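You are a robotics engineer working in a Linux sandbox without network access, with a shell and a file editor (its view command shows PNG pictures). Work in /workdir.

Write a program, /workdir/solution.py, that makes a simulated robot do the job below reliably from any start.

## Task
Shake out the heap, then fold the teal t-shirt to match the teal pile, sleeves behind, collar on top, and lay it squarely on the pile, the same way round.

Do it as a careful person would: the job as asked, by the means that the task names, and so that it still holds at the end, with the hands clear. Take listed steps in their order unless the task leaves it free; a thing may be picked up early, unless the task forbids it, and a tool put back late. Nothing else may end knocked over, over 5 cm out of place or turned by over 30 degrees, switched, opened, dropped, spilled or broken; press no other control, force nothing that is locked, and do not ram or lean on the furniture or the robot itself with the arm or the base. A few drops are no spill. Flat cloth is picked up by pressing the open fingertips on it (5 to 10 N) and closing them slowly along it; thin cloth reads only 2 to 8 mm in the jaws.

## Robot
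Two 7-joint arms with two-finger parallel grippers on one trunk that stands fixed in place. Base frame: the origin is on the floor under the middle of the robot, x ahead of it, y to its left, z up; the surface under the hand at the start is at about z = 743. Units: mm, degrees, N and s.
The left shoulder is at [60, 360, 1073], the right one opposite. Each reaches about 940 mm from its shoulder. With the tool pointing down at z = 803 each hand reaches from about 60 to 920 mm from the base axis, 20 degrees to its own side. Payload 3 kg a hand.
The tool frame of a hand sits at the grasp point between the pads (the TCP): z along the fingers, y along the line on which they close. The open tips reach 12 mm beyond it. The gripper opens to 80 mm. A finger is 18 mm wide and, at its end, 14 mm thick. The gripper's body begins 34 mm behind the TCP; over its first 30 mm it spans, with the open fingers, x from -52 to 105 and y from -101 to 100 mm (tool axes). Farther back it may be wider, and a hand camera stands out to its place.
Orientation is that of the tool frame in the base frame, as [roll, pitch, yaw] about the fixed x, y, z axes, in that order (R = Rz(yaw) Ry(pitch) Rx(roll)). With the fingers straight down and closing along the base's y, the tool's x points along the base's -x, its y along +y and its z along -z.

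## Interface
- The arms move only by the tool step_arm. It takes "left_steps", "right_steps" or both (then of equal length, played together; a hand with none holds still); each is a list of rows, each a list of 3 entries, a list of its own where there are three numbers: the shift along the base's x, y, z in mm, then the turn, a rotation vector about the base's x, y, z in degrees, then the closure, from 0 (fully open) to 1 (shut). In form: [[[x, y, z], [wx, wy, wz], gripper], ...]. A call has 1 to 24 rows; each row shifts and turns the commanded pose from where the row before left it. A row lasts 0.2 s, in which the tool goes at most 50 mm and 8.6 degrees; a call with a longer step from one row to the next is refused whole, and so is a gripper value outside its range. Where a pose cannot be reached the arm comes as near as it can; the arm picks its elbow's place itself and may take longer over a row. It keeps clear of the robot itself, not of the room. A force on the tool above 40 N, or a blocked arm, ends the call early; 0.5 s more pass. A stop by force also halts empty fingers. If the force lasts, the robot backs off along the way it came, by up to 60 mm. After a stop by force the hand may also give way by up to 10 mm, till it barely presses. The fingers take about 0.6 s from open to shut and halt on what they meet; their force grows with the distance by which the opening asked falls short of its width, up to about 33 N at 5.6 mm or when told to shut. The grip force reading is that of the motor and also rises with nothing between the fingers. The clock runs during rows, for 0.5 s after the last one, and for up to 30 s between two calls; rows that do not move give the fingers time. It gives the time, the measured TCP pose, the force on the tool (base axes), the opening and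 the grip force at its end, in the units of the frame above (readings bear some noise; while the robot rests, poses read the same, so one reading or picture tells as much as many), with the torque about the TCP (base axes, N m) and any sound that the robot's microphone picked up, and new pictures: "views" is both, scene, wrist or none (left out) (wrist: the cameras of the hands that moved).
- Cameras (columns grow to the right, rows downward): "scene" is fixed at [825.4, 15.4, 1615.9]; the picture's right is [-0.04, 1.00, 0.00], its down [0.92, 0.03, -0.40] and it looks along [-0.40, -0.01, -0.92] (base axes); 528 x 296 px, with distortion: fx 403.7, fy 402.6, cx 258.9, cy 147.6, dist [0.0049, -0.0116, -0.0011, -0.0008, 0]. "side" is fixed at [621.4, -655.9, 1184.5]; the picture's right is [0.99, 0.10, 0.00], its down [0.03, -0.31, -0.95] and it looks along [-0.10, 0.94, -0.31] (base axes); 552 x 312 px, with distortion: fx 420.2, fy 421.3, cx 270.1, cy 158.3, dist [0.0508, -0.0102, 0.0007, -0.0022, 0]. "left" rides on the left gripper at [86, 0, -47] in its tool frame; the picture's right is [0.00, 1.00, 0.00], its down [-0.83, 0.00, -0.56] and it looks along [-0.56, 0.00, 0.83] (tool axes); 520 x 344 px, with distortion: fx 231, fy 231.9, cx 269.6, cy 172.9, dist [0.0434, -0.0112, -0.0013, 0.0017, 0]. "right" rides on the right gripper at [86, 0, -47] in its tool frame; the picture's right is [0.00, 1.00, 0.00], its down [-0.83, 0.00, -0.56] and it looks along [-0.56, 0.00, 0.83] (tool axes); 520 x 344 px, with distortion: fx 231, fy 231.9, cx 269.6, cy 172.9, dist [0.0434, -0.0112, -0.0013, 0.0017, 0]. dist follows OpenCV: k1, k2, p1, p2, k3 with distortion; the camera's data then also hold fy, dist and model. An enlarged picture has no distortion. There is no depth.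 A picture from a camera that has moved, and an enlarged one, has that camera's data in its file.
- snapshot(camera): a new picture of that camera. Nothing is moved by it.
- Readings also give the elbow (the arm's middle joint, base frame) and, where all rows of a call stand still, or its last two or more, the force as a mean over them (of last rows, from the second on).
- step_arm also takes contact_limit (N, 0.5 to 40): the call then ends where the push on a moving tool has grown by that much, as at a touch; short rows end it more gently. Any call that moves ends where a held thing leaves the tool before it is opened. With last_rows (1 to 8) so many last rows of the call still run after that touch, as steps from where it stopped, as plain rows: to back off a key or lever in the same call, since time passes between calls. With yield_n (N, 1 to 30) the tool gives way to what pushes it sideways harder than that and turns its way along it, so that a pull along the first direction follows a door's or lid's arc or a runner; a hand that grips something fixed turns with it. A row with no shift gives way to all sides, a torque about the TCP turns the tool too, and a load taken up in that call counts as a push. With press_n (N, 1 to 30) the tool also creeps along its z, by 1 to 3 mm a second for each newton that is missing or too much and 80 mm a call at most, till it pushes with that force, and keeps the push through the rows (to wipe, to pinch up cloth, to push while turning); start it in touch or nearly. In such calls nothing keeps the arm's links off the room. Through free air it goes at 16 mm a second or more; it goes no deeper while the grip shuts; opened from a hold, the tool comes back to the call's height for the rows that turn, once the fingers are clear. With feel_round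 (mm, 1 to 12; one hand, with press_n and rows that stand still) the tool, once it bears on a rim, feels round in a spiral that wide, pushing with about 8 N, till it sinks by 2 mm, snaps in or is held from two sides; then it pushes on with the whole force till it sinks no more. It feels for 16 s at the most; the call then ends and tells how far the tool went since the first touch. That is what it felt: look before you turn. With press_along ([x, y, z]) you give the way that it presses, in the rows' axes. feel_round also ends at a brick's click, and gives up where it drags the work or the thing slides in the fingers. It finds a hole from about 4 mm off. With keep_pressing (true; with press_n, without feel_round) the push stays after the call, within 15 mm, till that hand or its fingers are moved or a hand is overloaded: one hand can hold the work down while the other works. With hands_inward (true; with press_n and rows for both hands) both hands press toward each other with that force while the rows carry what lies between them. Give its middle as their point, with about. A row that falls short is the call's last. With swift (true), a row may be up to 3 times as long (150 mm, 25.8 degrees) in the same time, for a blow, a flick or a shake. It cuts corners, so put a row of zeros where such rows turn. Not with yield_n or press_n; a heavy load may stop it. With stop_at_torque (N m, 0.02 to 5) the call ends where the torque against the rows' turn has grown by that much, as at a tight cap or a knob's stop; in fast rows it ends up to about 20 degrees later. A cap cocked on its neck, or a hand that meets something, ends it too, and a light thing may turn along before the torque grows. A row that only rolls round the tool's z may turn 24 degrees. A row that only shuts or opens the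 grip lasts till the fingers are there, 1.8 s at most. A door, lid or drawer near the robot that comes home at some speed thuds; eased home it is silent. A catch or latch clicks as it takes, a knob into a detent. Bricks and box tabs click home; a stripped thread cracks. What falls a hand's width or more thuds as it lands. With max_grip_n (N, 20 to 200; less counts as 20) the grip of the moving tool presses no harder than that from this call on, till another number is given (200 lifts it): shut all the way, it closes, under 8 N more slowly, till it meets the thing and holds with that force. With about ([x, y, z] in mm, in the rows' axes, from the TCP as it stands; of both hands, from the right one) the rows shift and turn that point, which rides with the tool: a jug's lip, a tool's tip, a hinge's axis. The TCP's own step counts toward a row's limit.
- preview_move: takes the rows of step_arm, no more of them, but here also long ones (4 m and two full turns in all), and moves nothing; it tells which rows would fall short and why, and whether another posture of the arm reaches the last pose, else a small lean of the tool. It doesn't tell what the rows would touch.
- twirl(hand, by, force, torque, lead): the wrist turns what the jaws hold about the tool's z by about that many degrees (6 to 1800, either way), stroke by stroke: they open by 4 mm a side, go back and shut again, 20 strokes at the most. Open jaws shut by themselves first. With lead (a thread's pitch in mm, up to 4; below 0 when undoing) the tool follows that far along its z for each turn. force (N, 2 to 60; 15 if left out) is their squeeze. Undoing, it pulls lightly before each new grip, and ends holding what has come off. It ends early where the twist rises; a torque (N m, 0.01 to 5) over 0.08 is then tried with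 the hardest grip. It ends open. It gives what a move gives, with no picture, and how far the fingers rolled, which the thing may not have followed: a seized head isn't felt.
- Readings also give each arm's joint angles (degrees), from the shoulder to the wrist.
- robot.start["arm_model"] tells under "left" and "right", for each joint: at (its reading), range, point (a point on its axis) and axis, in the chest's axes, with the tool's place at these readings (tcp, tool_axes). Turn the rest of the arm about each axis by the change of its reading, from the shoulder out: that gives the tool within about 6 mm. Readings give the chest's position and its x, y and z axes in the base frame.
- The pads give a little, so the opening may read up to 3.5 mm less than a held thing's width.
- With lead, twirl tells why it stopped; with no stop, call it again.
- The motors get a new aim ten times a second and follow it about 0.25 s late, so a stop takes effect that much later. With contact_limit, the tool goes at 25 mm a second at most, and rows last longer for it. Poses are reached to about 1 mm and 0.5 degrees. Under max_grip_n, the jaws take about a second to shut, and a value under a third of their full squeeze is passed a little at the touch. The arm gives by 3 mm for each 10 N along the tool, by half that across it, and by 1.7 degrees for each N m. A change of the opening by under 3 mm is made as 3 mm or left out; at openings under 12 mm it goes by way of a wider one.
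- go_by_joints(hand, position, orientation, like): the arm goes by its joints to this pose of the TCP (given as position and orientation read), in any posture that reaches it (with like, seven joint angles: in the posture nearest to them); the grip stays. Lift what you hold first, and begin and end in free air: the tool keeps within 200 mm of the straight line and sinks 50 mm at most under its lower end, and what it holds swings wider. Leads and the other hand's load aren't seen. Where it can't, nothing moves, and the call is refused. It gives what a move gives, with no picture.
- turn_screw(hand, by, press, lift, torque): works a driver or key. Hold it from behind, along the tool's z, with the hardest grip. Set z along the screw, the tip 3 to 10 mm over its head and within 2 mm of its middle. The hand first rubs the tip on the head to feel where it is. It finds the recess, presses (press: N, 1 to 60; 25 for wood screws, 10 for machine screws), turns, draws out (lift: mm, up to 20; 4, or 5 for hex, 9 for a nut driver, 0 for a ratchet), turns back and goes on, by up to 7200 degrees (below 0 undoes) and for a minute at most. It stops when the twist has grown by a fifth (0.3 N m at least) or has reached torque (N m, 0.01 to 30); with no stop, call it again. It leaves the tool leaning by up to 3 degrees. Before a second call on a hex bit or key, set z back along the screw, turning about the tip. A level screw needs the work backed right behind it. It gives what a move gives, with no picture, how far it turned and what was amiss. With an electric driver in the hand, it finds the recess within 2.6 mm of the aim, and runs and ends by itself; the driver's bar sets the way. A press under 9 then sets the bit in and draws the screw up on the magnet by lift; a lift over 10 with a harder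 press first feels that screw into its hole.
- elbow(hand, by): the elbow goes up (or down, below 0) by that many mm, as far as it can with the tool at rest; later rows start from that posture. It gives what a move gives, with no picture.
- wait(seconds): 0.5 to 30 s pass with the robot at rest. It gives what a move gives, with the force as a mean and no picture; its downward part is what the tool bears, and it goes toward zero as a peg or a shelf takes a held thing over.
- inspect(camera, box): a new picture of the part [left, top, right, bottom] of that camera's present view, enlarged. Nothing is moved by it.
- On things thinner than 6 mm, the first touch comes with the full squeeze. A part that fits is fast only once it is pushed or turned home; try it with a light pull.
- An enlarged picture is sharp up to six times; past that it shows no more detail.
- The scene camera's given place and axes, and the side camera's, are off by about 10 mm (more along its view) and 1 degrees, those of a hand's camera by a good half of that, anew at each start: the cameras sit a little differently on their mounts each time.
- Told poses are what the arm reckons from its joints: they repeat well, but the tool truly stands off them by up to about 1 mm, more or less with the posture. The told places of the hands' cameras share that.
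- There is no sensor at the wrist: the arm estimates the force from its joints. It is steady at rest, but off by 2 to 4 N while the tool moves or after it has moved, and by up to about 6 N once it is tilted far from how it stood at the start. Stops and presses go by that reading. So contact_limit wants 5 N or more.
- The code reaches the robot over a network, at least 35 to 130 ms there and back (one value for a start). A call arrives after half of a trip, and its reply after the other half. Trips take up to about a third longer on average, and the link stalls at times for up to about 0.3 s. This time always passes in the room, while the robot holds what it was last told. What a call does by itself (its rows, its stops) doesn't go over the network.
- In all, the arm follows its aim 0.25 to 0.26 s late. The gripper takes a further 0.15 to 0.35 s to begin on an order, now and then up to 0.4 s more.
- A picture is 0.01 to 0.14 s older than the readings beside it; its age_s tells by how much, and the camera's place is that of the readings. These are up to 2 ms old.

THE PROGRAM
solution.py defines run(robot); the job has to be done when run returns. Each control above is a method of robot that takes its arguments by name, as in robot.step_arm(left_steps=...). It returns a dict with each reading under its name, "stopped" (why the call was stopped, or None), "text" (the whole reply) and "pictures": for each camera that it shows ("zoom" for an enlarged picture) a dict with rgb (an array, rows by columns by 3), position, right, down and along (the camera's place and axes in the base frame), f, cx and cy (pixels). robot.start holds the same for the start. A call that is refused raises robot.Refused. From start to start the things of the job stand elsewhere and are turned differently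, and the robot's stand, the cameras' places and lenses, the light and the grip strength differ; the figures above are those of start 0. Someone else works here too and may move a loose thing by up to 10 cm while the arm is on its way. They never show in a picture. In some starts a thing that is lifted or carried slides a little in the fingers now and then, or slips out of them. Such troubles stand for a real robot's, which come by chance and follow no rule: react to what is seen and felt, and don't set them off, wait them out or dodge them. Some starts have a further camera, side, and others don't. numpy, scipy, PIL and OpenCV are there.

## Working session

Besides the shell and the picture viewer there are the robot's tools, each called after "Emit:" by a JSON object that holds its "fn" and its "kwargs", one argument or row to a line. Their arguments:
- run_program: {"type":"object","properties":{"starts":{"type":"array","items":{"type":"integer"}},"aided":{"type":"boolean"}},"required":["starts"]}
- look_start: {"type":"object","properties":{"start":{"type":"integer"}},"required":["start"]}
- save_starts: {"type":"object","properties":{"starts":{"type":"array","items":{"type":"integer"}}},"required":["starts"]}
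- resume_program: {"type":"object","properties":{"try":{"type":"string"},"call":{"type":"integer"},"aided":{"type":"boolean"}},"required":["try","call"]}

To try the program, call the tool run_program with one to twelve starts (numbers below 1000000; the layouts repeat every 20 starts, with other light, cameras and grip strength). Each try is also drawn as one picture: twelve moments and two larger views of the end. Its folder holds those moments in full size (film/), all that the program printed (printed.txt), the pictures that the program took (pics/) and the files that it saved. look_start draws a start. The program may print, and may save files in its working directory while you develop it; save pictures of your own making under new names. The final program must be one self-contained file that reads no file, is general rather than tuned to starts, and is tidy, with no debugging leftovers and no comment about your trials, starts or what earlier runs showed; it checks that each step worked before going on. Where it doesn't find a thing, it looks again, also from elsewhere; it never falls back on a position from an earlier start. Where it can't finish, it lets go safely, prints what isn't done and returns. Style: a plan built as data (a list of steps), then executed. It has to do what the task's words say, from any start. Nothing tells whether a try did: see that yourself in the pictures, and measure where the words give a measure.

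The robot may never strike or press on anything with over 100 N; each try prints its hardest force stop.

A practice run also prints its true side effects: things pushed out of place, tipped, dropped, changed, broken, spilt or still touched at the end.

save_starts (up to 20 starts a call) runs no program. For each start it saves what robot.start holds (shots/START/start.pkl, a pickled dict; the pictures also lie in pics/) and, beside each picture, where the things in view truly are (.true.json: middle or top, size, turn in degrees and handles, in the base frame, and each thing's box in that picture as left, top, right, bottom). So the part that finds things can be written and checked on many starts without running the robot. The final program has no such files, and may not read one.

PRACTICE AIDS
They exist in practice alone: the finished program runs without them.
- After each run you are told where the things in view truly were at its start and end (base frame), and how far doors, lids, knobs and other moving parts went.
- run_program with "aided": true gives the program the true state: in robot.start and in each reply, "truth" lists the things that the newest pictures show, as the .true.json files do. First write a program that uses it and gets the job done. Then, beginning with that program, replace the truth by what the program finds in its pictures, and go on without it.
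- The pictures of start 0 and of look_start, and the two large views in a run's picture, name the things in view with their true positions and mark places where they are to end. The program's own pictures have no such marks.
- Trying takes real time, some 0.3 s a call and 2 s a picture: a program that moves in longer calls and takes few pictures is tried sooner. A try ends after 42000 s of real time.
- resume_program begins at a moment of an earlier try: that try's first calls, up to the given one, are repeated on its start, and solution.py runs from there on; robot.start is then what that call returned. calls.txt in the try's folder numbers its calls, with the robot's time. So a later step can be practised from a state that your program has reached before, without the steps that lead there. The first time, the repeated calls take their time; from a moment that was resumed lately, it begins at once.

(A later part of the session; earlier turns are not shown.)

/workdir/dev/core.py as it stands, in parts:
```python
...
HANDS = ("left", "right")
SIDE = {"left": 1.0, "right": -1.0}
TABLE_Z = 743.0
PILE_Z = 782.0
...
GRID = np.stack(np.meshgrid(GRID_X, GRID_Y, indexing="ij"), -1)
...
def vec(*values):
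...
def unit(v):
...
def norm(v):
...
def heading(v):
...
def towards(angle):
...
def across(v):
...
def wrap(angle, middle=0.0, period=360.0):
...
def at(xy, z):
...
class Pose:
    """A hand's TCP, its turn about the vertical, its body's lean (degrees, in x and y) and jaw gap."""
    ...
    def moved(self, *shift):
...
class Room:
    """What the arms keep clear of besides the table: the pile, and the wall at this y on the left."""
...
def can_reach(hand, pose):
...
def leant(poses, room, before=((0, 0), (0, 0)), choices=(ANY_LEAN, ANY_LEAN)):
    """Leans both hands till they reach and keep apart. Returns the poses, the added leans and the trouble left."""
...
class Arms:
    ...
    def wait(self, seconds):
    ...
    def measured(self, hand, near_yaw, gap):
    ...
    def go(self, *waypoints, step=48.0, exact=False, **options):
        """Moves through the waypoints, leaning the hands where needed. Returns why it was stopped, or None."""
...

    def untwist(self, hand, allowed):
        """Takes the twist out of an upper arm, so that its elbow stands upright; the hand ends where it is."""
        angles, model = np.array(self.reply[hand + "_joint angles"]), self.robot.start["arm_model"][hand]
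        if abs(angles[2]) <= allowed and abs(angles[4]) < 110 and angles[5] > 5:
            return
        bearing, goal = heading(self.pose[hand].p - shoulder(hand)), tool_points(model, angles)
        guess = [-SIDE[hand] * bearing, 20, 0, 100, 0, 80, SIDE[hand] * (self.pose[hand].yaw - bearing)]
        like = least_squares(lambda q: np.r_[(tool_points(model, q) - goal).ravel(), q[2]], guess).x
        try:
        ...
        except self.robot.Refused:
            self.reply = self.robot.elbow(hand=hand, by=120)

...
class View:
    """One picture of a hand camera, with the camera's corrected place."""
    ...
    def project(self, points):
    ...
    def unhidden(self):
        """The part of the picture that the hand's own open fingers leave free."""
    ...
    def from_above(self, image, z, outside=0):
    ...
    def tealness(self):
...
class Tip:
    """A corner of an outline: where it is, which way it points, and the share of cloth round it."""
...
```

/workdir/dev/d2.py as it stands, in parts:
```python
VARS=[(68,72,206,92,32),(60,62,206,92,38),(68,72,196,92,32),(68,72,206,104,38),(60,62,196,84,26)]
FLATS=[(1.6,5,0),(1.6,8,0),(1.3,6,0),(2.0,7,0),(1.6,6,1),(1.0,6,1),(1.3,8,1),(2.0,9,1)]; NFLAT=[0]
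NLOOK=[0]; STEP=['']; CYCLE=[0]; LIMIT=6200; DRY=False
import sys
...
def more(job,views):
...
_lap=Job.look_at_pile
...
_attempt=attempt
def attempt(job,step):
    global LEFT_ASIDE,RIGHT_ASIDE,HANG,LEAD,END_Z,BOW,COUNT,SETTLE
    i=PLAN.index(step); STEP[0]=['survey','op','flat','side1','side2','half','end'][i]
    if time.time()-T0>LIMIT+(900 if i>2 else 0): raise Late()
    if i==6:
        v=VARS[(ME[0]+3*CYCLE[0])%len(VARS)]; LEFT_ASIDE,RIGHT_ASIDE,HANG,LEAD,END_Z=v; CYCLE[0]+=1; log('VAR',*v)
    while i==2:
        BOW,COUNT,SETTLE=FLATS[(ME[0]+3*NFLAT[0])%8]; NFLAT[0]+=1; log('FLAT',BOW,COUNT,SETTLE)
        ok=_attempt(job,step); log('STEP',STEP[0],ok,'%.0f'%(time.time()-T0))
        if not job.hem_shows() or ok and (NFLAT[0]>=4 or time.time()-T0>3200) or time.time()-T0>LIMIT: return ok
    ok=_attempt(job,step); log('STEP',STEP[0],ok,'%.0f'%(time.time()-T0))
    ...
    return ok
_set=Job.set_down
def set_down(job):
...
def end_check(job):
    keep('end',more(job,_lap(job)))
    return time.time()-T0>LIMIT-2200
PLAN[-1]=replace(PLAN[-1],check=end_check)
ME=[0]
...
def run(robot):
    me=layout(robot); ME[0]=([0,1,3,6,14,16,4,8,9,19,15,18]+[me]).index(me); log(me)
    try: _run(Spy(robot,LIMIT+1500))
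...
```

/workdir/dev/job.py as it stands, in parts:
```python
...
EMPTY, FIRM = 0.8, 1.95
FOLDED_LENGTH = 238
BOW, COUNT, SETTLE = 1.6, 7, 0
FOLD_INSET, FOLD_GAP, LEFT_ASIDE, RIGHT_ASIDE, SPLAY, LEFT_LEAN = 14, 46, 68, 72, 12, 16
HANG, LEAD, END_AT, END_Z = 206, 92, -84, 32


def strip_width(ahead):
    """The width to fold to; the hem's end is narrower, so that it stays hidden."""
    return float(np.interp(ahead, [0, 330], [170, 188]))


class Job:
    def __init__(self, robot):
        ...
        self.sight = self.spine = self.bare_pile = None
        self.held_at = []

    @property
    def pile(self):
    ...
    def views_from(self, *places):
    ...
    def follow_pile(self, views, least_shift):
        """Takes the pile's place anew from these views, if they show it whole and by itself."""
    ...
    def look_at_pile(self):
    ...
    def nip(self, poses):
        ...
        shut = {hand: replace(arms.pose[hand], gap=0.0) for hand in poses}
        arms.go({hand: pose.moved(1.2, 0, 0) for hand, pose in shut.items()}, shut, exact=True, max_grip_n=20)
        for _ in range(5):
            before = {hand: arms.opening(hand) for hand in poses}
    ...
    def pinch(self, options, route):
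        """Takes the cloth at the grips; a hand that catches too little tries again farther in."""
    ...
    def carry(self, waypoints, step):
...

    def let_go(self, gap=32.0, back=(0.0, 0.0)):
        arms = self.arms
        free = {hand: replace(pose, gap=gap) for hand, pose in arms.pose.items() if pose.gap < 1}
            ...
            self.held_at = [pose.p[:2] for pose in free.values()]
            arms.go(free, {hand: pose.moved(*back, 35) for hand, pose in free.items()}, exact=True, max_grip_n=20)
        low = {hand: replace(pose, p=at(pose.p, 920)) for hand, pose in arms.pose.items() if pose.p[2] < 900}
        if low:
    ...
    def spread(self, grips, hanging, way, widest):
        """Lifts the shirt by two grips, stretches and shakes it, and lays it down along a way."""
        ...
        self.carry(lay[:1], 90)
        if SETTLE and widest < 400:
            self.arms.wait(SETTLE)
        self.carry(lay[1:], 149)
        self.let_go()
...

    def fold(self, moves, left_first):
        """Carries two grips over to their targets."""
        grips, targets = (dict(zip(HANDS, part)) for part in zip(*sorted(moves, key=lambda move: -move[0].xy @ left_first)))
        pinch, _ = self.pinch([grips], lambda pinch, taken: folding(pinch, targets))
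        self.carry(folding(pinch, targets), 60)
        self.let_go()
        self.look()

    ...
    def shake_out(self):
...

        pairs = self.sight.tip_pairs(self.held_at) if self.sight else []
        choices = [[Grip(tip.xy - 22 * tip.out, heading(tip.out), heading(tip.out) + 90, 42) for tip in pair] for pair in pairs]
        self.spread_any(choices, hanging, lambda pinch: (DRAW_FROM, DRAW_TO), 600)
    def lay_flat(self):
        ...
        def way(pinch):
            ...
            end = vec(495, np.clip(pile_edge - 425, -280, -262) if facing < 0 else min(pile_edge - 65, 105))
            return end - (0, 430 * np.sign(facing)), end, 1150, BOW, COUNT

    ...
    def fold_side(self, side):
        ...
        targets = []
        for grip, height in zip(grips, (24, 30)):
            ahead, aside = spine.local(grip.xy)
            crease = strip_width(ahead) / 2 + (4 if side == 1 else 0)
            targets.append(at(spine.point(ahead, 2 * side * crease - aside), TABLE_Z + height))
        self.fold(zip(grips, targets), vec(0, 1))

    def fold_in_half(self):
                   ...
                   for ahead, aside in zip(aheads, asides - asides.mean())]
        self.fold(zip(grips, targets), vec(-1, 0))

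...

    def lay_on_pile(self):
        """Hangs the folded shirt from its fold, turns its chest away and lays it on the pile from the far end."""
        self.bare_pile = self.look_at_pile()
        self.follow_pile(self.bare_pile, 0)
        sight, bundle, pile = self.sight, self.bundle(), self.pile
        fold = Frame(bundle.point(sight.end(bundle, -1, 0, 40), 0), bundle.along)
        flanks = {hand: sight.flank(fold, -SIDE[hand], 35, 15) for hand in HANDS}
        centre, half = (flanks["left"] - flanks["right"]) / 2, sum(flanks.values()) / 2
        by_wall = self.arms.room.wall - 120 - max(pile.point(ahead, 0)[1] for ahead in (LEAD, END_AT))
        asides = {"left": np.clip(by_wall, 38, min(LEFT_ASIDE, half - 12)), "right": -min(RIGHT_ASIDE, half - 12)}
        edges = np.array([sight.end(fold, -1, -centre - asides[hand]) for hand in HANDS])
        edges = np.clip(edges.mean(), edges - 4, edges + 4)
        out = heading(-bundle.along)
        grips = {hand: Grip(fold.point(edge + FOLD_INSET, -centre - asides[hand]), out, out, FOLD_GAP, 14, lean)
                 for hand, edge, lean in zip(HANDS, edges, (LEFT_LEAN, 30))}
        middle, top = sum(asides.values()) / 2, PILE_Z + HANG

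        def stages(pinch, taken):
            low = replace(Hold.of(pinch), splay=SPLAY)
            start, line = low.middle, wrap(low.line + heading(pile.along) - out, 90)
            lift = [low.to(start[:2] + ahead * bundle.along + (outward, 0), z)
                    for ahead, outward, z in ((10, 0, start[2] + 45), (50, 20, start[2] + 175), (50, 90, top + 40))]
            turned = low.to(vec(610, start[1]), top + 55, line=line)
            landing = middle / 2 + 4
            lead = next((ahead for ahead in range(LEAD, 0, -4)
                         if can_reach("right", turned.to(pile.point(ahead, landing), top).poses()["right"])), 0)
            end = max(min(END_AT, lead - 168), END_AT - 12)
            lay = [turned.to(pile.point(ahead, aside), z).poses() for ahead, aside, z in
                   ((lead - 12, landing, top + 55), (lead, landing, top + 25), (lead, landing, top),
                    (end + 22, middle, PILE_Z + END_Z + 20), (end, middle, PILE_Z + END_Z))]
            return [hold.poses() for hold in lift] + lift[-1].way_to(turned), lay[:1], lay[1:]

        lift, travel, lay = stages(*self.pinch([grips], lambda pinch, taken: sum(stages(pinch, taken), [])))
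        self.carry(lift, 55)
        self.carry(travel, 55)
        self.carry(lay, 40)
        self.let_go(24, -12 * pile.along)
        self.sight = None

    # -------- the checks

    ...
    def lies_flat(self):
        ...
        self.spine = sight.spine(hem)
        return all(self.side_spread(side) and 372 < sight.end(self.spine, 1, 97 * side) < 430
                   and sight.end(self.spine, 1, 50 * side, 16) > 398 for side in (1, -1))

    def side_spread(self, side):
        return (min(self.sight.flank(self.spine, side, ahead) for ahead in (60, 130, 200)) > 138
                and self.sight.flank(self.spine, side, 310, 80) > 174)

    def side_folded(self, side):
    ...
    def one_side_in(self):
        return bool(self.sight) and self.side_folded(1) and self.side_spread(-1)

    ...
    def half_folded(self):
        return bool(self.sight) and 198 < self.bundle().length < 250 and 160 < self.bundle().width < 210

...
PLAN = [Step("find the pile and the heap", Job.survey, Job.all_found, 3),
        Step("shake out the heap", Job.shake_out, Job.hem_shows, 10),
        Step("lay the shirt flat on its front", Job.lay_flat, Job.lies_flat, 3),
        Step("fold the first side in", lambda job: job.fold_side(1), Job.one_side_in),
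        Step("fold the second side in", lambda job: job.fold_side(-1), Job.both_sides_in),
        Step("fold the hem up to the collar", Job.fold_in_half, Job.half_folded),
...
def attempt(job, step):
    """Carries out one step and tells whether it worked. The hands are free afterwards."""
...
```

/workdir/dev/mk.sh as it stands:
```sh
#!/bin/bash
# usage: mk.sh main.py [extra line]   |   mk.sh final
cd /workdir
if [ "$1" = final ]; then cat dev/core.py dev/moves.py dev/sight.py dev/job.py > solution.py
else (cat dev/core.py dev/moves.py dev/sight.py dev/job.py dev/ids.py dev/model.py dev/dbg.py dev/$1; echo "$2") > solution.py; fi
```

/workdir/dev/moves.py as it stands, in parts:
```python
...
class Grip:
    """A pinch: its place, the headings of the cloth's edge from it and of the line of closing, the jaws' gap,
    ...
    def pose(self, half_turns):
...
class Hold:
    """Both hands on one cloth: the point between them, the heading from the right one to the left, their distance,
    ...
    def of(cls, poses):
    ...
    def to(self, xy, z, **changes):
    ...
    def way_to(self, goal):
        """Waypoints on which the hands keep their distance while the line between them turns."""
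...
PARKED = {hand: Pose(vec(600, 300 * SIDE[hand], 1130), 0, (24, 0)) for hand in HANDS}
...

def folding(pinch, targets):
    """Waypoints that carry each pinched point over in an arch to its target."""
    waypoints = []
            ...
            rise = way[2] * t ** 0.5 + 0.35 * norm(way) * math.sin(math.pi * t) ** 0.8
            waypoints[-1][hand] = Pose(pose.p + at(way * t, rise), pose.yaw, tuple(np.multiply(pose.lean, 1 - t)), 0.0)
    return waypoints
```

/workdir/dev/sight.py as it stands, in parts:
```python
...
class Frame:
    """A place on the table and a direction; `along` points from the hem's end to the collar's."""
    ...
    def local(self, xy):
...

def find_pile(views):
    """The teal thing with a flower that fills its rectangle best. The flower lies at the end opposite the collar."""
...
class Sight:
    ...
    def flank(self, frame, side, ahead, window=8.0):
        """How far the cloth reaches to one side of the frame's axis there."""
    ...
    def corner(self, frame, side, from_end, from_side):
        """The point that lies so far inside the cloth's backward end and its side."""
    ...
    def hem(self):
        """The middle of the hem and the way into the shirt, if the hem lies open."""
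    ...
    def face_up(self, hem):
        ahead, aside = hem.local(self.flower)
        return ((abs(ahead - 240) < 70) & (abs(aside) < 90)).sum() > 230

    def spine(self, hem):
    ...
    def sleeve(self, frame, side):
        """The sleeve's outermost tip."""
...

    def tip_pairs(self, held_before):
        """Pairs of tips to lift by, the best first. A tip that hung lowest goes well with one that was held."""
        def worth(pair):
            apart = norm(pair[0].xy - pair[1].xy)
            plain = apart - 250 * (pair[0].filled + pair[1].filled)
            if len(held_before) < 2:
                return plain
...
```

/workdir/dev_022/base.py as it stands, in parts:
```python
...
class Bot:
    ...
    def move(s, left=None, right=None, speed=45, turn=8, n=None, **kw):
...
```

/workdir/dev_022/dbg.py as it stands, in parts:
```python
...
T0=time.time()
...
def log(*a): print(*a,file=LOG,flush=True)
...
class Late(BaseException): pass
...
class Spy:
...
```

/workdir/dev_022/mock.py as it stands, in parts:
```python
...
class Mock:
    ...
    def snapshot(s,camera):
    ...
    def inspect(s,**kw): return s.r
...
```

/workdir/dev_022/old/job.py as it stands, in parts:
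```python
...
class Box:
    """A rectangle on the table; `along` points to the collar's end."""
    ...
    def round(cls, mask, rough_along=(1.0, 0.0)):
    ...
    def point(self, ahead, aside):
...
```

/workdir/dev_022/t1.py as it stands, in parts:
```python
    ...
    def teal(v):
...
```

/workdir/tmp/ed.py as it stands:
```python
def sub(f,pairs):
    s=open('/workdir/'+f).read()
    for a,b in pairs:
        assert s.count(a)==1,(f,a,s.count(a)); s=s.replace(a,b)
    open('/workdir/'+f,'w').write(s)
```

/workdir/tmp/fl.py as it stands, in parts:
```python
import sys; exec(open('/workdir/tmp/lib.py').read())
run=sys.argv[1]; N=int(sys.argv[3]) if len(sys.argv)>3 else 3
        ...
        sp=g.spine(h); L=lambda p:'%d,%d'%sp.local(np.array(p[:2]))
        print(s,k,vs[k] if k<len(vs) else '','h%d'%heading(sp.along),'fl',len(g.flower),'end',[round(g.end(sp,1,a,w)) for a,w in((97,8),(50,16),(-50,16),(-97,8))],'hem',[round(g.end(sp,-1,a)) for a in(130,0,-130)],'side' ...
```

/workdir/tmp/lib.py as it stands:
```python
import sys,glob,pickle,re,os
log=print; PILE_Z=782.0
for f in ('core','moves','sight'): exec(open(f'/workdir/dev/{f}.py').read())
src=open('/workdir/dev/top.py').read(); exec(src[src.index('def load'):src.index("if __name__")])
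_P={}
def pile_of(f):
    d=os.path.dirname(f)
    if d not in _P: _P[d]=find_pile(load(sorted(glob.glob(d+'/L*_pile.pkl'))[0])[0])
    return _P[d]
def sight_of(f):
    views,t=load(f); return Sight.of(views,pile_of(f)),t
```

```bash
cd /workdir; python3 - <<'E'
exec(open('tmp/ed.py').read())
s=open('dev/job.py').read()
a=s.index('    def lay_on_pile(self):'); b=s.index('    # -------- the checks')
s=s[:a]+'''    def lay_on_pile(self):
        """Hangs the folded shirt from its fold, turns its chest away and lays it on the pile from the far end."""
        self.bare_pile = self.look_at_pile()
        self.follow_pile(self.bare_pile, 0)
        sight, bundle, pile, room = self.sight, self.bundle(), self.pile, self.arms.room
        fold = Frame(bundle.point(sight.end(bundle, -1, 0, 40), 0), bundle.along)
        length = sight.end(fold, 1, 0, 70)
        flanks = {hand: sight.flank(fold, -SIDE[hand], 35, 15) for hand in HANDS}
        centre, aside = (flanks["left"] - flanks["right"]) / 2, sum(flanks.values()) / 2 - GRIP_INSET
        by_wall = room.wall - BY_WALL - max(pile.point(ahead, 0)[1] for ahead in (LEAD, -LEAD))
        asides = {"left": np.clip(by_wall, 50, aside), "right": -aside}
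        edges = np.array([sight.end(fold, -1, -centre - asides[hand]) for hand in HANDS])
        edges = np.clip(edges.mean(), edges - 4, edges + 4)
        out = heading(-bundle.along)
        grips = {hand: Grip(fold.point(edge + 14, -centre - asides[hand]), out, out, 46, 14, lean)
                 for hand, edge, lean in zip(HANDS, edges, (16, 30))}

        def stages(pinch, taken):
            low = replace(Hold.of(pinch), splay=12)
            start, top = low.middle, PILE_Z + length + 25
            lift = [low.to(start[:2] + ahead * bundle.along + (outward, 0), z)
                    for ahead, outward, z in ((10, 0, start[2] + 45), (50, 20, start[2] + 175), (50, 90, top - 10))]
            turned = low.to(vec(610, start[1]), top, line=wrap(low.line + heading(pile.along) - out, 90))
            lay = landing(turned, room, length, sum(asides.values()) / 2)
            return [hold.poses() for hold in lift] + lift[-1].way_to(turned), lay

        lift, lay = stages(*self.pinch([grips], lambda pinch, taken: sum(stages(pinch, taken), [])))
        self.carry(lift, 55)
        self.land(lay)

    def land(self, lay):
        self.carry(lay[:1], 55)
        self.arms.untwist("left", 10, -14)
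        self.carry(lay[:1] * 3, 55)
        self.carry(lay[1:], 70)
        self.let_go(24, -12 * self.pile.along)
        self.sight = None

'''+s[b:]
s=s.replace('''FOLD_INSET, FOLD_GAP, LEFT_ASIDE, RIGHT_ASIDE, SPLAY, LEFT_LEAN = 14, 46, 68, 72, 12, 16
HANG, LEAD, END_AT, END_Z = 206, 92, -84, 32
''','''GRIP_INSET, BY_WALL = 14, 85
''')
open('dev/job.py','w').write(s)
open('dev/moves.py','a').write('''

LEAD, END_Z, SWING, TOUCH = 88, 32, (110, 40), 24


def landing(hold, room, length, aside):
    """Waypoints that set a hanging shirt's collar on the far end of the pile and draw its fold to the near end.
    Where the right hand cannot reach far enough, a longer run-up swings the collar out."""
    def poses(ahead, height, shift=0.0):
        return hold.to(room.pile.point(ahead, aside + shift), PILE_Z + height).poses()

    touch, shift = length - TOUCH, -aside / 2 - 2
    lead = next((ahead for ahead in range(LEAD, 20, -4) if can_reach("right", poses(ahead, touch, shift)["right"])), 20)
    far = leant(poses(lead, touch, shift), room)[0]
    run, end = np.interp(lead, (50, LEAD), SWING), np.interp(lead, (50, LEAD), (30, 24)) - length / 2
    run_up = [{hand: pose.moved(*(-back * room.pile.along), up) for hand, pose in far.items()}
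              for back, up in ((run, 55), (run / 2, 50), (0, 42), (0, 0))]
    draw = np.linspace((lead - 25, touch - 38, shift), (end + 22, END_Z + 20, 0), 4)
    return run_up + [poses(*point) for point in draw] + [poses(end, END_Z)]
''')
sub('dev/core.py',[('''    def untwist(self, hand, allowed):
        """Takes the twist out of an upper arm, so that its elbow stands upright; the hand ends where it is."""''','''    def untwist(self, hand, allowed, twist=0.0):
        """Takes the twist out of an upper arm, so that its elbow stands upright; the hand ends where it is."""'''),
('if abs(angles[2]) <= allowed and','if abs(angles[2] - twist) <= allowed and'),
('.ravel(), q[2]], guess)','.ravel(), q[2] - twist], guess)')])
sub('dev/job.py',[('''        arms.go({hand: pose.moved(1.2, 0, 0) for hand, pose in shut.items()}, shut, exact=True, max_grip_n=20)
''','''        for _ in range(2):
            if not arms.go({hand: pose.moved(1.2, 0, 0) for hand, pose in shut.items()}, shut, exact=True, max_grip_n=20):
                break
''')])
E
cat > dev/r1.py <<'E'
def side_zoom(job,name):
    pic=job.robot.snapshot(camera='side')['pictures']['side']; v=View(pic,'left',np.zeros(6))
    px=v.project(np.array([at(job.pile.point(a,b),z) for a in(150,-150) for b in(110,-110) for z in(740,840)]))
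    z=job.robot.inspect(camera='side',box=np.clip(np.r_[px.min(0),px.max(0)],0,[551,311,551,311]).round().astype(int).tolist())['pictures']['zoom']['rgb']
    cv2.imwrite(name+'.png',z[...,::-1])
def keep(name,views):
    pickle.dump(([vars(v) for v in views],LAST[0].get('truth')),open(name+'.pkl','wb'))
def run(robot):
    job=Job(Spy(robot,20000)); arms=job.arms
    arms.room=Room(Box(vec(654.5,376.4),towards(-6.07),220.6,186.4),WALL); pile=job.pile
    arms.pose={h:arms.measured(h,y,0.0) for h,y in zip(HANDS,(-96,84))}
    hold=replace(Hold.of(arms.pose),splay=12)
    job.land(landing(hold,arms.room,214-8,-2))
    keep('L01_end',job.look_at_pile()); side_zoom(job,'side')
WALL=574
E
bash dev/mk.sh r1.py
```

```text
(no output)
```

Emit:
{"fn": "resume_program", "kwargs": {
  "try": "024_start49",
  "call": 179,
  "aided": true
}}

```text
start 49: the program ran to its end; ended at 311 s after 10 calls; force stops 0; side effects: none; picture: runs/026_start49/film.png
truly, at the start (base frame, mm): teal t-shirt middle [667.0, 4.0, 775.0], its own corners (two of the hem, then the upper outer ends) [[746.0, 9.0, 744.0], [674.0, -1.0, 744.0], [618.0, 102.0, 744.0], [722.0, -73.0, 744.0]], the middle of its top edge [583.0, 25.0, 748.0], 20% lying open; folded teal t-shirt middle [655.0, 375.0, 771.0], turned -96.0 degrees; folded teal t-shirt middle [665.0, 372.0, 750.0], turned -99.0 degrees; gift tray middle [592.0, -528.0, 755.0], turned -90.0 degrees
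truly, at the end (base frame, mm): teal t-shirt middle [640.0, 384.0, 798.0], its own corners (two of the hem, then the upper outer ends) [[736.0, 432.0, 789.0], [746.0, 338.0, 788.0], [653.0, 355.0, 797.0], [640.0, 416.0, 802.0]], the middle of its top edge [743.0, 379.0, 783.0], 22% lying open; folded teal t-shirt middle [655.0, 375.0, 771.0], turned -96.0 degrees; folded teal t-shirt middle [665.0, 372.0, 750.0], turned -99.0 degrees; wicker basket middle [945.0, 392.0, 785.0], turned -90.0 degrees
```

```bash
cd /workdir; cat > tmp/rs.py <<'E'
"""rs.py run,run.. start : end top view and side zoom of resumed runs"""
import sys,subprocess,cv2,numpy as np
rows=[]
for r in sys.argv[1].split(','):
    subprocess.run(['python3','/workdir/tmp/en.py',r,sys.argv[2],'0','0.8']); a=cv2.imread('/workdir/v/t.png'); b=cv2.imread(f'/workdir/runs/{r}_start{sys.argv[2]}/side.png')
    b=cv2.resize(b,None,fx=a.shape[0]/b.shape[0],fy=a.shape[0]/b.shape[0],interpolation=cv2.INTER_AREA); b=cv2.resize(b,(b.shape[1],a.shape[0])); rows.append(np.hstack([a,(255*(b/255)**0.8).astype(np.uint8)]))
w=min(r.shape[1] for r in rows); cv2.imwrite('/workdir/v/t.png',np.vstack([r[:,:w] for r in rows]))
E
python3 tmp/rs.py 026 49; cut -c1-190 runs/026_start49/log.txt | head -20
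```

```text
49 [('H1', 75, 65, 789), ('H2', 94, -27, 788), ('S1', 0, -20, 797), ('S2', -19, 39, 802), ('N', 87, 13, 783)] 824.0
[1   109s  296.6] land n9 c0.9 swift max_grip_n | l [628, 443, 1019.7] F[-1.7, -0.4, 1.2] o7.3/16 E[191, 382, 1371] | r [617, 311, 1019.6] F[0.2, -2.1, -4.3] o6.3/22 E[245, -133, 1217] 
      J [[-6, 9, -6, 114, 14, 61, -115], [51, 49, -1, 66, -2, 28, -32]]
      T [[620, 439, 831], [613, 341, 817], [629, 359, 930], [630, 414, 943], [642, 381, 823]] open 0.09 top 1034.0
[2   132s  297.8] land n3 c0.0 swift max_grip_n | l [629, 443, 1019.5] F[-1.6, -0.9, 1.8] o7.3/16 E[192, 382, 1371] | r [616, 311, 1018.7] F[1.3, -2.4, -3.3] o6.3/22 E[245, -133, 1218] 
      J [[-6, 10, -6, 114, 15, 61, -115], [51, 49, -1, 66, -2, 27, -31]]
      T [[623, 440, 831], [612, 342, 816], [629, 359, 929], [631, 414, 943], [643, 381, 823]] open 0.09 top 1034.0
[3   217s  301.1] land n9 c0.1 swift max_grip_n | l [586, 448, 814.5] F[0.7, 1.0, 1.3] o7.3/16 E[264, 378, 1328] | r [573, 317, 813.2] F[1.7, -2.2, 1.3] o6.3/21 E[287, -128, 1108] 
      J [[-2, 24, -7, 129, 13, 30, -117], [41, 70, 17, 55, 4, 35, -43]]
      T [[735, 433, 792], [745, 338, 791], [652, 355, 797], [639, 417, 801], [741, 379, 785]] open 0.2 top 828.0
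[4   343s  307.7] land/let_go n2 c0.0 max_grip_n | l [575, 449, 848.8] F[1.2, 0.4, 1.6] o24.5/0 E[236, 377, 1348] | r [562, 318, 848.0] F[-1.0, -1.3, -2.9] o24.1/0 E[284, -133, 1143] 
      J [[-2, 18, -8, 131, 11, 33, -116], [41, 64, 18, 62, 5, 34, -41]]
      T [[736, 432, 789], [746, 338, 788], [653, 355, 797], [640, 416, 802], [743, 379, 783]] open 0.22 top 824.0
[5   347s  308.9] land/let_go n2 c0.0 swift | l [575, 450, 919.8] F[-0.4, 1.2, -0.4] o24.5/0 E[192, 376, 1371] | r [562, 317, 919.9] F[-0.4, -0.8, -3.5] o24.1/0 E[278, -142, 1181] 
      J [[-1, 9, -9, 131, 8, 42, -112], [40, 57, 18, 64, 4, 39, -40]]
      T [[736, 432, 789], [746, 338, 788], [653, 355, 797], [640, 416, 802], [743, 379, 783]] open 0.22 top 824.0
[6   351s  310.9] look_at_pile/views_from n7 c0.0 swift | l [700, 377, 1040.6] F[0.3, 1.1, -0.6] o80.1/0 E[327, 338, 1259] | r [600, -299, 1130.5] F[-0.8, 0.0, -2.0] o80.1/0 E[211, -341, 136
      J [[10, 41, -19, 62, 9, 106, -6], [10, 13, -5, 90, 4, 100, 5]]
      T [[736, 432, 789], [746, 338, 788], [653, 355, 797], [640, 416, 802], [743, 379, 783]] open 0.22 top 824.0
```

View /workdir/v/t.png

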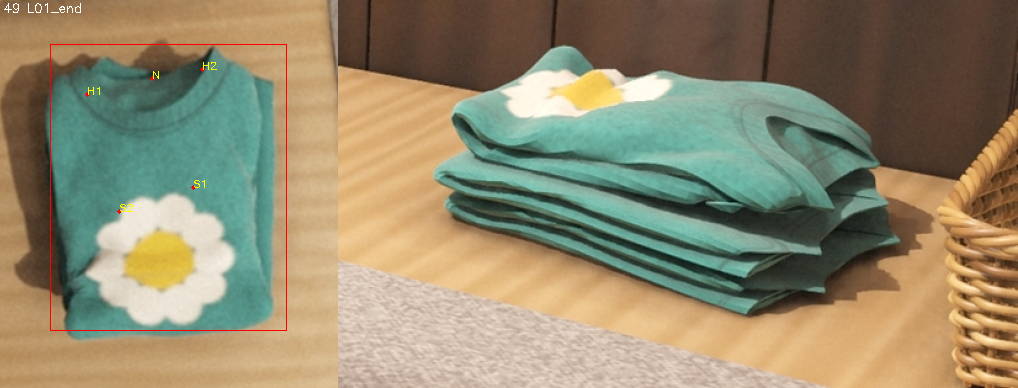

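```bash
cd /workdir; ls runs | tail -3; sed -n '/^def landing/,$p' dev/moves.py; grep -n 'def land' -A9 dev/job.py
```

```text
024_start59
025_start49
026_start49
def landing(hold, room, length, aside):
    """Waypoints that set a hanging shirt's collar on the far end of the pile and draw its fold to the near end.
    Where the right hand cannot reach far enough, a longer run-up swings the collar out."""
    def poses(ahead, height, shift=0.0):
        return hold.to(room.pile.point(ahead, aside + shift), PILE_Z + height).poses()

    touch, shift = length - TOUCH, -aside / 2 - 2
    lead = next((ahead for ahead in range(LEAD, 20, -4) if can_reach("right", poses(ahead, touch, shift)["right"])), 20)
    far = leant(poses(lead, touch, shift), room)[0]
    run, end = np.interp(lead, (50, LEAD), SWING), np.interp(lead, (50, LEAD), (30, 24)) - length / 2
    run_up = [{hand: pose.moved(*(-back * room.pile.along), up) for hand, pose in far.items()}
              for back, up in ((run, 55), (run / 2, 50), (0, 42), (0, 0))]
    draw = np.linspace((lead - 25, touch - 38, shift), (end + 22, END_Z + 20, 0), 4)
    return run_up + [poses(*point) for point in draw] + [poses(end, END_Z)]
298:    def land(self, lay):
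299-        self.carry(lay[:1], 55)
300-        self.arms.untwist("left", 10, -14)
301-        self.carry(lay[:1] * 3, 55)
302-        self.carry(lay[1:], 70)
303-        self.let_go(24, -12 * self.pile.along)
304-        self.sight = None
305-
306-    # -------- the checks
307-
```

```bash
cd /workdir; cat > tmp/fu.py <<'E'
import sys; exec(open('/workdir/tmp/lib.py').read())
def print_map(views,z):
    bare=np.ones(GRID.shape[:2],bool)
    for view in views:
        free=view.from_above(view.unhidden().astype(np.float32),z)>0.99
        bare&=~free|(view.from_above(view.tealness(),z)<0.05)
    return bare
for f in sorted(sum((glob.glob(f'/workdir/runs/{r}_start*/L*_op.pkl') for r in ('022','023','024')),[])):
    try: g,t=sight_of(f)
    except Exception as e: continue
    h=g and g.hem()
    if not h: continue
    H1,H2=(np.array(c[:2]) for c in t['own_corners'][:2]); up=h.local(H1)[1]>h.local(H2)[1]
    w=GRID[print_map(g.views,TABLE_Z+3)&ndimage.binary_erosion(g.mask,iterations=4)]; a,b=h.local(w); k=abs(b)<90; a=a[k]
    print(f[14:-7].replace('start',''),'UP' if up else 'dn','old',int(g.face_up(h)),'n',len(a),*( ['min %d beyond %d'%(np.percentile(a,5),g.end(h,1,0,40)-np.percentile(a,5))] if len(a) else []),end=' | ')
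E
python3 tmp/fu.py; echo; python3 tmp/fl.py 023 20,21,23,24,26,28,29,34,35,36,38,39 3 | cut -c1-150
```

```text
022_0/L03 dn old 0 n 0 | 022_1/L03 dn old 0 n 0 | 022_10/L05 dn old 0 n 0 | 022_13/L04 UP old 0 n 0 | 022_13/L10 UP old 0 n 0 | 022_13/L14 dn old 0 n 0 | 022_14/L03 dn old 0 n 0 | 022_16/L03 dn old 0 n 0 | 022_2/L04 UP old 0 n 0 | 022_3/L03 dn old 0 n 0 | 022_4/L03 UP old 1 n 0 | 022_5/L04 dn old 0 n 0 | 022_6/L03 dn old 0 n 0 | 022_8/L03 UP old 1 n 0 | 022_8/L08 dn old 0 n 0 | 022_8/L16 UP old 0 n 323 min 206 beyond 112 | 023_20/L03 dn old 0 n 0 | 023_21/L03 dn old 0 n 0 | 023_23/L03 dn old 0 n 0 | 023_24/L03 UP old 1 n 0 | 023_26/L03 dn old 0 n 0 | 023_28/L03 UP old 1 n 0 | 023_28/L12 dn old 0 n 0 | 023_29/L03 UP old 1 n 0 | 023_34/L03 dn old 0 n 0 | 023_34/L11 UP old 0 n 347 min 192 beyond 117 | 023_35/L03 dn old 0 n 0 | 023_36/L03 dn old 0 n 0 | 023_38/L04 UP old 0 n 73 min 196 beyond 108 | 023_38/L10 UP old 0 n 473 min 201 beyond 118 | 023_39/L03 UP old 1 n 0 | 024_40/L03 dn old 0 n 0 | 024_40/L13 UP old 0 n 0 | 024_41/L03 dn old 0 n 0 | 024_43/L03 dn old 0 n 0 | 024_44/L03 UP old 1 n 0 | 024_46/L03 dn old 0 n 0 | 024_46/L12 UP old 0 n 0 | 024_48/L03 UP old 1 n 0 | 024_48/L12 UP old 0 n 0 | 024_49/L03 UP old 1 n 0 | 024_54/L03 dn old 0 n 0 | 024_54/L06 dn old 0 n 0 | 024_54/L13 dn old 0 n 0 | 024_55/L08 UP old 1 n 1776 min 142 beyond 214 | 024_56/L03 dn old 0 n 0 | 024_58/L04 UP old 0 n 173 min 204 beyond 111 | 024_59/L03 UP old 1 n 0 | 
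20 0  h88 fl 0 end [365, 362, 373, 375] hem [-4, -3, -4] side [160, 160] sl [220, 199] | 9,-157^7 -2,158^-1 371,19^1
21 0  h91 fl 0 end [392, 411, 395, 386] hem [-4, -4, -3] side [160, 161] sl [222, 202] | 1,-157^2 -2,162^4 405,5^5
23 0  h87 fl 0 end [377, 377, 386, 381] hem [0, -4, -4] side [160, 159] sl [228, 206] | -8,-156^7 -2,159^3 385,14^2
24 0  h-91 fl 0 end [375, 378, 360, 350] hem [-18, -12, -2] side [156, 156] sl [235, 225] | 16,-165^12 -10,153^17 355,20^2
26 0  h89 fl 0 end [396, 410, 414, 390] hem [-4, -10, -14] side [159, 159] sl [201, 211] | -11,-157^8 18,154^-1 405,4^2
28 0  h-91 fl 0 end [386, 407, 403, 378] hem [-11, -7, -1] side [157, 155] sl [246, 230] | 12,-166^8 10,149^23 395,9^2
29 0  h-92 fl 0 end [408, 408, 402, 393] hem [-6, -4, -4] side [158, 158] sl [244, 219] | 8,-155^19 5,154^14 390,22^1
34 0  h89 fl 0 end [398, 414, 387, 382] hem [0, 1, -8] side [160, 160] sl [223, 195] | -8,-162^2 6,158^1 402,3^12
34 1  h92 fl 435 end [403, 421, 421, 398] hem [-6, 1, -2] side [155, 155] sl [200, 194] | -3,154^-1 -3,-160^7 413,-1^2
35 0  h162 fl 0 end [386, 380, 396, 383] hem [-7, -9, 1] side [159, 156] sl [225, 192] | 2,-141^2 -1,145^2 383,32^-1
35 1  h94 fl 0 end [395, 417, 417, 394] hem [0, -11, -17] side [154, 154] sl [204, 193] | -9,-148^2 7,153^-1 401,-6^-1
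36 0  h87 fl 0 end [408, 425, 429, 404] hem [-2, -9, -11] side [163, 162] sl [199, 196] | -5,-160^2 2,160^3 415,8^3
38 0  h89 fl 427 end [395, 401, 409, 397] hem [1, 5, -5] side [160, 160] sl [210, 226] | 8,162^2 -3,-152^10 373,0^2
38 1  h89 fl 0 end [371, 390, 397, 380] hem [-8, -6, 0] side [147, 145] sl [209, 230] | 32,-156^15 -5,140^10 397,-18^5
38 2  h90 fl 443 end [402, 424, 428, 408] hem [-7, -5, -5] side [156, 156] sl [200, 208] | -2,153^7 2,-151^3 419,-1^2
39 0  h-91 fl 0 end [383, 390, 380, 371] hem [-4, -5, -4] side [159, 159] sl [222, 232] | 15,-164^12 7,153^22 369,12^2
```

```bash
cd /workdir; python3 - <<'E'
exec(open('tmp/ed.py').read())
sub('dev/job.py',[
('''FOLDED_LENGTH = 238
BOW, COUNT, SETTLE = 1.6, 7, 0
''','''FOLDED_LENGTH = 250
SIDE_SWEEP, HALF_SWEEP, HALF_LEAN = 30, 35, 25
'''),
('[0, 330], [170, 188]','[0, 330], [172, 186]'),
('''    def let_go(self, gap=32.0, back=(0.0, 0.0)):
        arms = self.arms''','''    def let_go(self, gap=32.0, sweep=(0.0, 0.0, 0.0)):
        """Opens the jaws, brushes the pinched pleat over by the sweep, and lifts the hands."""
        arms = self.arms'''),
('''            arms.go(free, {hand: pose.moved(*back, 35) for hand, pose in free.items()}, exact=True, max_grip_n=20)
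''','''            swept = {hand: pose.moved(*sweep) for hand, pose in free.items()}
            arms.go(free, swept, {hand: pose.moved(0, 0, 35) for hand, pose in swept.items()}, exact=True, max_grip_n=20)
'''),
('''        if SETTLE and widest < 400:
            self.arms.wait(SETTLE)
''',''),
('''    def fold(self, moves, left_first):
        """Carries two grips over to their targets."""
        grips, targets = (dict(zip(HANDS, part)) for part in zip(*sorted(moves, key=lambda move: -move[0].xy @ left_first)))
        pinch, _ = self.pinch([grips], lambda pinch, taken: folding(pinch, targets))
        self.carry(folding(pinch, targets), 60)
        self.let_go()
''','''    def fold(self, moves, left_first, sweep, lean=0.0):
        """Carries two grips over to their targets."""
        grips, targets = (dict(zip(HANDS, part)) for part in zip(*sorted(moves, key=lambda move: -move[0].xy @ left_first)))
        onward = -towards(grips["left"].out)
        pinch, _ = self.pinch([grips], lambda pinch, taken: folding(pinch, targets, lean * onward))
        self.carry(folding(pinch, targets, lean * onward), 60)
        self.let_go(32, at(sweep * onward, 0))
'''),
('''        pairs = self.sight.tip_pairs(self.held_at) if self.sight else []
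''','''        self.shakes += 1
        pairs = self.sight.open_pairs() + self.sight.tip_pairs(self.held_at, self.shakes % 3 > 0) if self.sight else []
'''),
('''        self.held_at = []

    @property''','''        self.held_at, self.shakes = [], 0

    @property'''),
('end, 1150, BOW, COUNT','end, 1150, 1.35, 6'),
('''        for grip, height in zip(grips, (24, 30)):
            ahead, aside = spine.local(grip.xy)
            crease = strip_width(ahead) / 2 + (4 if side == 1 else 0)
''','''        for grip, height, allowance in zip(grips, (24, 30), (0, 11)):
            ahead, aside = spine.local(grip.xy)
            crease = strip_width(ahead) / 2 + allowance + (4 if side == 1 else 0)
'''),
('self.fold(zip(grips, targets), vec(0, 1))','self.fold(zip(grips, targets), vec(0, 1), SIDE_SWEEP)'),
('self.fold(zip(grips, targets), vec(-1, 0))','self.fold(zip(grips, targets), vec(-1, 0), HALF_SWEEP, HALF_LEAN)'),
('self.let_go(24, -12 * self.pile.along)','self.let_go(24, at(-12 * self.pile.along, 20))'),
('''        return all(self.side_spread(side) and 372 < sight.end(self.spine, 1, 97 * side) < 430
                   and sight.end(self.spine, 1, 50 * side, 16) > 398 for side in (1, -1))

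    def side_spread(self, side):
        return (min(self.sight.flank(self.spine, side, ahead) for ahead in (60, 130, 200)) > 138
                and self.sight.flank(self.spine, side, 310, 80) > 174)
''','''        collar, shoulders = (np.array([sight.end(self.spine, 1, aside * side, window) for side in (1, -1)])
                             for aside, window in ((50, 16), (97, 8)))
        return (sight.spread(self.spine, 1) and sight.spread(self.spine, -1) and 385 < collar.mean() < 445
                and np.ptp(collar) < 12 and min(collar - shoulders) > 11)
'''),
('self.side_folded(1) and self.side_spread(-1)','self.side_folded(1) and self.sight.spread(self.spine, -1)'),
('198 < self.bundle().length < 250 and 160 < self.bundle().width < 210','204 < self.bundle().length < 250 and 165 < self.bundle().width < 212'),
])
sub('dev/moves.py',[
('def folding(pinch, targets):\n    """Waypoints that carry each pinched point over in an arch to its target."""','def folding(pinch, targets, lean):\n    """Waypoints that carry each pinched point over in an arch to its target, where the hands end with this lean."""'),
('tuple(np.multiply(pose.lean, 1 - t)), 0.0)','tuple(np.multiply(pose.lean, 1 - t) + lean * t), 0.0)'),
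('''    touch, shift = length - TOUCH, -aside / 2 - 2
    lead = next((ahead for ahead in range(LEAD, 20, -4) if can_reach("right", poses(ahead, touch, shift)["right"])), 20)
    far = leant(poses(lead, touch, shift), room)[0]
    run, end = np.interp(lead, (50, LEAD), SWING), np.interp(lead, (50, LEAD), (30, 24)) - length / 2
''','''    touch = length - TOUCH
    lead = next((ahead for ahead in range(LEAD, 20, -4) if can_reach("right", poses(ahead, touch, -5)["right"])), 20)
    run, shift, bulge = (np.interp(lead, (55, LEAD), values) for values in (SWING, (-11, -1), (30, 24)))
    shift, end = shift - aside / 2, bulge - length / 2
    far = leant(poses(lead, touch, shift), room)[0]
'''),
])
sub('dev/sight.py',[
('''        return ((abs(ahead - 240) < 70) & (abs(aside) < 90)).sum() > 230
''','''        if ((abs(ahead - 240) < 70) & (abs(aside) < 90)).sum() > 230:
            return True
        ahead, aside = hem.local(GRID[petal_map(self.views, TABLE_Z + 3) & ndimage.binary_erosion(self.mask, iterations=4)])
        return ((abs(ahead - 205) < 30) & (abs(aside) < 90) & (ahead < self.end(hem, 1, 0, 40) - 70)).sum() > 30
'''),
('''def find_pile(views):''','''def petal_map(views, z):
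    """Cells that no camera finds teal."""
    found = np.ones(GRID.shape[:2], bool)
    for view in views:
        found &= (view.from_above(view.unhidden().astype(np.float32), z) < 0.99) | (view.from_above(view.tealness(), z) < 0.05)
    return found


def find_pile(views):'''),
('''    def tip_pairs(self, held_before):
        """Pairs of tips to lift by, the best first. A tip that hung lowest goes well with one that was held."""
        def worth(pair):
            apart = norm(pair[0].xy - pair[1].xy)
            plain = apart - 250 * (pair[0].filled + pair[1].filled)
''','''    def spread(self, spine, side):
        """Whether that side of the body and its sleeve lie spread out."""
        return (min(self.flank(spine, side, ahead) for ahead in (60, 130, 200)) > 138
                and self.flank(spine, side, 310, 80) > 176)

    def open_pairs(self):
        """Tips to lift a shirt by that lies open but rumpled: both sleeves, or the ends of its only spread side."""
        hem = self.hem()
        spine = hem and self.spine(hem)
        sides = [side for side in (1, -1) if hem and self.spread(spine, side)]
        tips = [self.sleeve(spine, side) for side in sides]
        if len(sides) == 1:
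            tips.append(Tip(self.corner(spine, sides[0], 0, 0), unit(sides[0] * across(spine.along) - spine.along), 0.0))
        return [tips] if tips and all(map(self.in_the_open, tips)) else []

    def tip_pairs(self, held_before, far_apart):
        """Pairs of tips to lift by, the best first. A tip that hung lowest goes well with one that was held."""
        def worth(pair):
            apart = norm(pair[0].xy - pair[1].xy)
            plain = (apart if far_apart or len(held_before) < 2 else -abs(apart - 300)) - 250 * (pair[0].filled + pair[1].filled)
'''),
])
s=open('dev/d2.py').read()
a=s.index('def attempt(job,step):'); b=s.index('_set=Job.set_down')
s=s[:a]+'''def attempt(job,step):
    global SIDE_SWEEP,HALF_SWEEP,HALF_LEAN
    i=PLAN.index(step); STEP[0]=['survey','op','flat','side1','side2','half','end'][i]
    if time.time()-T0>LIMIT+(1200 if i>2 else 0): raise Late()
    SIDE_SWEEP,HALF_SWEEP,HALF_LEAN=VARS[ME[0]%len(VARS)]
    if i==6: log('VAR',SIDE_SWEEP,HALF_SWEEP,HALF_LEAN)
    ok=_attempt(job,step); log('STEP',STEP[0],ok,'%.0f'%(time.time()-T0))
    if i==0 and job.sight: keep('survey',job.sight.views); log('ROOM',job.arms.room)
    return ok
'''+s[b:]
s=s[s.index('NLOOK='):]
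s='VARS=[(0,0,0),(30,40,0),(30,30,25),(0,0,25)]\n'+s.replace('LIMIT=6200','LIMIT=4200')
s=s.replace("""    keep('end',more(job,_lap(job)))
    return time.time()-T0>LIMIT-2200""","""    vs=more(job,_lap(job)); t=LAST[0].get('truth'); x,y=job.pile.origin
    if not DRY:
        job.arms.go({'left':PARKED['left'].moved(-100,0,0)},step=100,swift=True)
        vs+=job.views_from({'right':Pose(vec(x,y-190,880),90,(0,-28))}); job.arms.go(PARKED,step=100,swift=True)
    LAST[0]=dict(LAST[0],truth=t); keep('end',vs)
    return True""")
s=s.replace('[0,1,3,6,14,16,4,8,9,19,15,18]','ORDER')
s+='ORDER=[18,14,19,15,0,2,9,13,17,12,5,3]\n'
open('dev/d2.py','w').write(s)
E
bash dev/mk.sh d2.py; python3 tmp/m2.py 18,14,19,15,0,2,9,13,17,12,5,3 fhev 2>&1 | python3 -c "
import sys,re
for l in sys.stdin:
    p=l.strip().split(' | '); print(p[0].split()[:2],[q.split('[')[0].split()[-1] for q in p[:4]],*p[5:])"
```

```text
['18', '1'] ['0', '0', '0', '3.3'] [(-86,[7,-36],[48,69]),(94,[1,-52],[48,-76])] [(-86,[7,-36],[48,69]),(94,[1,-52],[48,-76])] [(-86,[7,-20],[-97,68]),(94,[17,-36],[-97,-77])]
['18', '-1'] ['0', '0', '0', '3.3'] [(-86,[7,-36],[48,69]),(94,[1,-52],[48,-76])] [(-86,[7,-36],[48,69]),(94,[1,-52],[48,-76])] [(-86,[7,-20],[-97,68]),(94,[17,-36],[-97,-77])]
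['14', '1'] ['0', '0', '0', '4.3'] [(-112,[4,11],[48,66]),(68,[-20,-27],[48,-75])] [(-112,[4,11],[48,66]),(68,[-20,-27],[48,-75])] [(-112,[12,-29],[-97,64]),(68,[12,-35],[-97,-77])]
['14', '-1'] ['0', '0', '0', '4.3'] [(-112,[4,11],[48,66]),(68,[-20,-27],[48,-75])] [(-112,[4,11],[48,66]),(68,[-20,-27],[48,-75])] [(-112,[12,-29],[-97,64]),(68,[12,-35],[-97,-77])]
['19', '1'] ['0', '0', '0', '0'] [(-67,[11,-13],[48,76]),(113,[-19,-35],[48,-78])] [(-67,[11,-13],[48,76]),(113,[-19,-35],[48,-78])] [(-67,[3,19],[-97,77]),(113,[5,-11],[-97,-77])]
['19', '-1'] ['0', '0', '0', '0'] [(-67,[11,-13],[48,76]),(113,[-19,-35],[48,-78])] [(-67,[11,-13],[48,76]),(113,[-19,-35],[48,-78])] [(-67,[3,19],[-97,77]),(113,[5,-11],[-97,-77])]
['15', '1'] ['0', '0', '0', '6.9'] [(-75,[5,-12],[23,74]),(105,[-21,-36],[23,-80])] [(-75,[5,-12],[23,74]),(105,[-21,-36],[23,-80])] [(-75,[5,4],[-96,77]),(105,[3,-12],[-96,-77])]
['15', '-1'] ['0', '0', '0', '6.9'] [(-75,[5,-12],[23,74]),(105,[-21,-36],[23,-80])] [(-75,[5,-12],[23,74]),(105,[-21,-36],[23,-80])] [(-75,[5,4],[-96,77]),(105,[3,-12],[-96,-77])]
['0', '1'] ['0', '0', '0', '16.4'] [(-65,[11,11],[36,75]),(115,[-27,-27],[36,-79])] [(-65,[11,11],[36,75]),(115,[-35,-27],[36,-79])] [(-65,[3,19],[-96,77]),(115,[5,-11],[-96,-77])]
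['0', '-1'] ['0', '0', '0', '11.4'] [(-65,[11,19],[36,75]),(-65,[-19,-35],[36,-79])] [(-65,[11,19],[36,75]),(-65,[-19,-35],[36,-79])] [(-65,[3,19],[-96,77]),(-65,[5,-19],[-96,-77])]
['2', '1'] ['0', '0', '0', '6.6'] [(-66,[3,3],[48,76]),(114,[-27,-35],[48,-78])] [(-66,[3,3],[48,76]),(114,[-27,-35],[48,-78])] [(-66,[3,11],[-97,77]),(114,[5,-11],[-97,-77])]
['2', '-1'] ['0', '0', '0', '6.6'] [(-66,[3,3],[48,76]),(114,[-27,-35],[48,-78])] [(-66,[3,3],[48,76]),(114,[-27,-35],[48,-78])] [(-66,[3,11],[-97,77]),(114,[5,-11],[-97,-77])]
['9', '1'] ['0', '0', '0', '12.3'] [(-96,[1,4],[48,76]),(84,[-33,-36],[48,-78])] [(-96,[1,4],[48,76]),(84,[-33,-36],[48,-78])] [(-96,[9,-12],[-97,77]),(84,[7,-28],[-97,-77])]
['9', '-1'] ['0', '0', '0', '12.3'] [(-96,[1,4],[48,76]),(84,[-33,-36],[48,-78])] [(-96,[1,4],[48,76]),(84,[-33,-36],[48,-78])] [(-96,[9,-12],[-97,77]),(84,[7,-28],[-97,-77])]
['13', '1'] ['0', '0', '0', '0.1'] [(-110,[4,11],[48,76]),(70,[-12,-19],[48,-78])] [(-110,[4,11],[48,76]),(70,[-12,-19],[48,-78])] [(-110,[4,3],[-97,77]),(70,[4,-19],[-97,-77])]
['13', '-1'] ['0', '0', '0', '0.1'] [(-110,[4,11],[48,76]),(70,[-12,-19],[48,-78])] [(-110,[4,11],[48,76]),(70,[-12,-19],[48,-78])] [(-110,[4,3],[-97,77]),(70,[4,-19],[-97,-77])]
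['17', '1'] ['0', '0', '0', '0'] [(79,[2,12],[48,76]),(79,[-18,-28],[48,-78])] [(79,[2,12],[48,76]),(79,[-18,-28],[48,-78])] [(79,[10,4],[-97,77]),(79,[6,-28],[-97,-77])]
['17', '-1'] ['0', '0', '0', '0.3'] [(-101,[2,12],[48,76]),(79,[-18,-28],[48,-78])] [(-101,[2,12],[48,76]),(79,[-18,-28],[48,-78])] [(-101,[2,-4],[-97,77]),(79,[6,-20],[-97,-77])]
['12', '1'] ['0', '0', '0', '0'] [(-116,[5,11],[48,76]),(64,[-5,-19],[48,-78])] [(-116,[5,11],[48,76]),(64,[-5,-19],[48,-78])] [(-116,[5,-5],[-97,77]),(64,[11,-27],[-97,-77])]
['12', '-1'] ['0', '0', '0', '0'] [(-116,[5,11],[48,76]),(64,[-5,-19],[48,-78])] [(-116,[5,11],[48,76]),(64,[-5,-19],[48,-78])] [(-116,[5,-5],[-97,77]),(64,[11,-27],[-97,-77])]
['5', '1'] ['0', '0', '0', '0'] [(-93,[1,12],[48,76]),(87,[-25,-20],[48,-78])] [(-93,[1,12],[48,76]),(87,[-25,-20],[48,-78])] [(-93,[1,12],[-97,77]),(87,[-1,-12],[-97,-77])]
['5', '-1'] ['0', '0', '0', '0'] [(-93,[1,12],[48,76]),(87,[-25,-20],[48,-78])] [(-93,[1,12],[48,76]),(87,[-25,-20],[48,-78])] [(-93,[1,12],[-97,77]),(87,[-1,-12],[-97,-77])]
['3', '1'] ['0', '0', '0', '0.4'] [(81,[2,20],[48,76]),(81,[-2,-20],[48,-78])] [(81,[2,20],[48,76]),(81,[-2,-20],[48,-78])] [(81,[10,12],[-97,77]),(81,[6,-20],[-97,-77])]
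['3', '-1'] ['0', '0', '0', '0.4'] [(-99,[10,12],[48,76]),(81,[-2,-20],[48,-78])] [(-99,[2,12],[48,76]),(81,[-2,-20],[48,-78])] [(-99,[10,12],[-97,77]),(81,[-2,-12],[-97,-77])]
```

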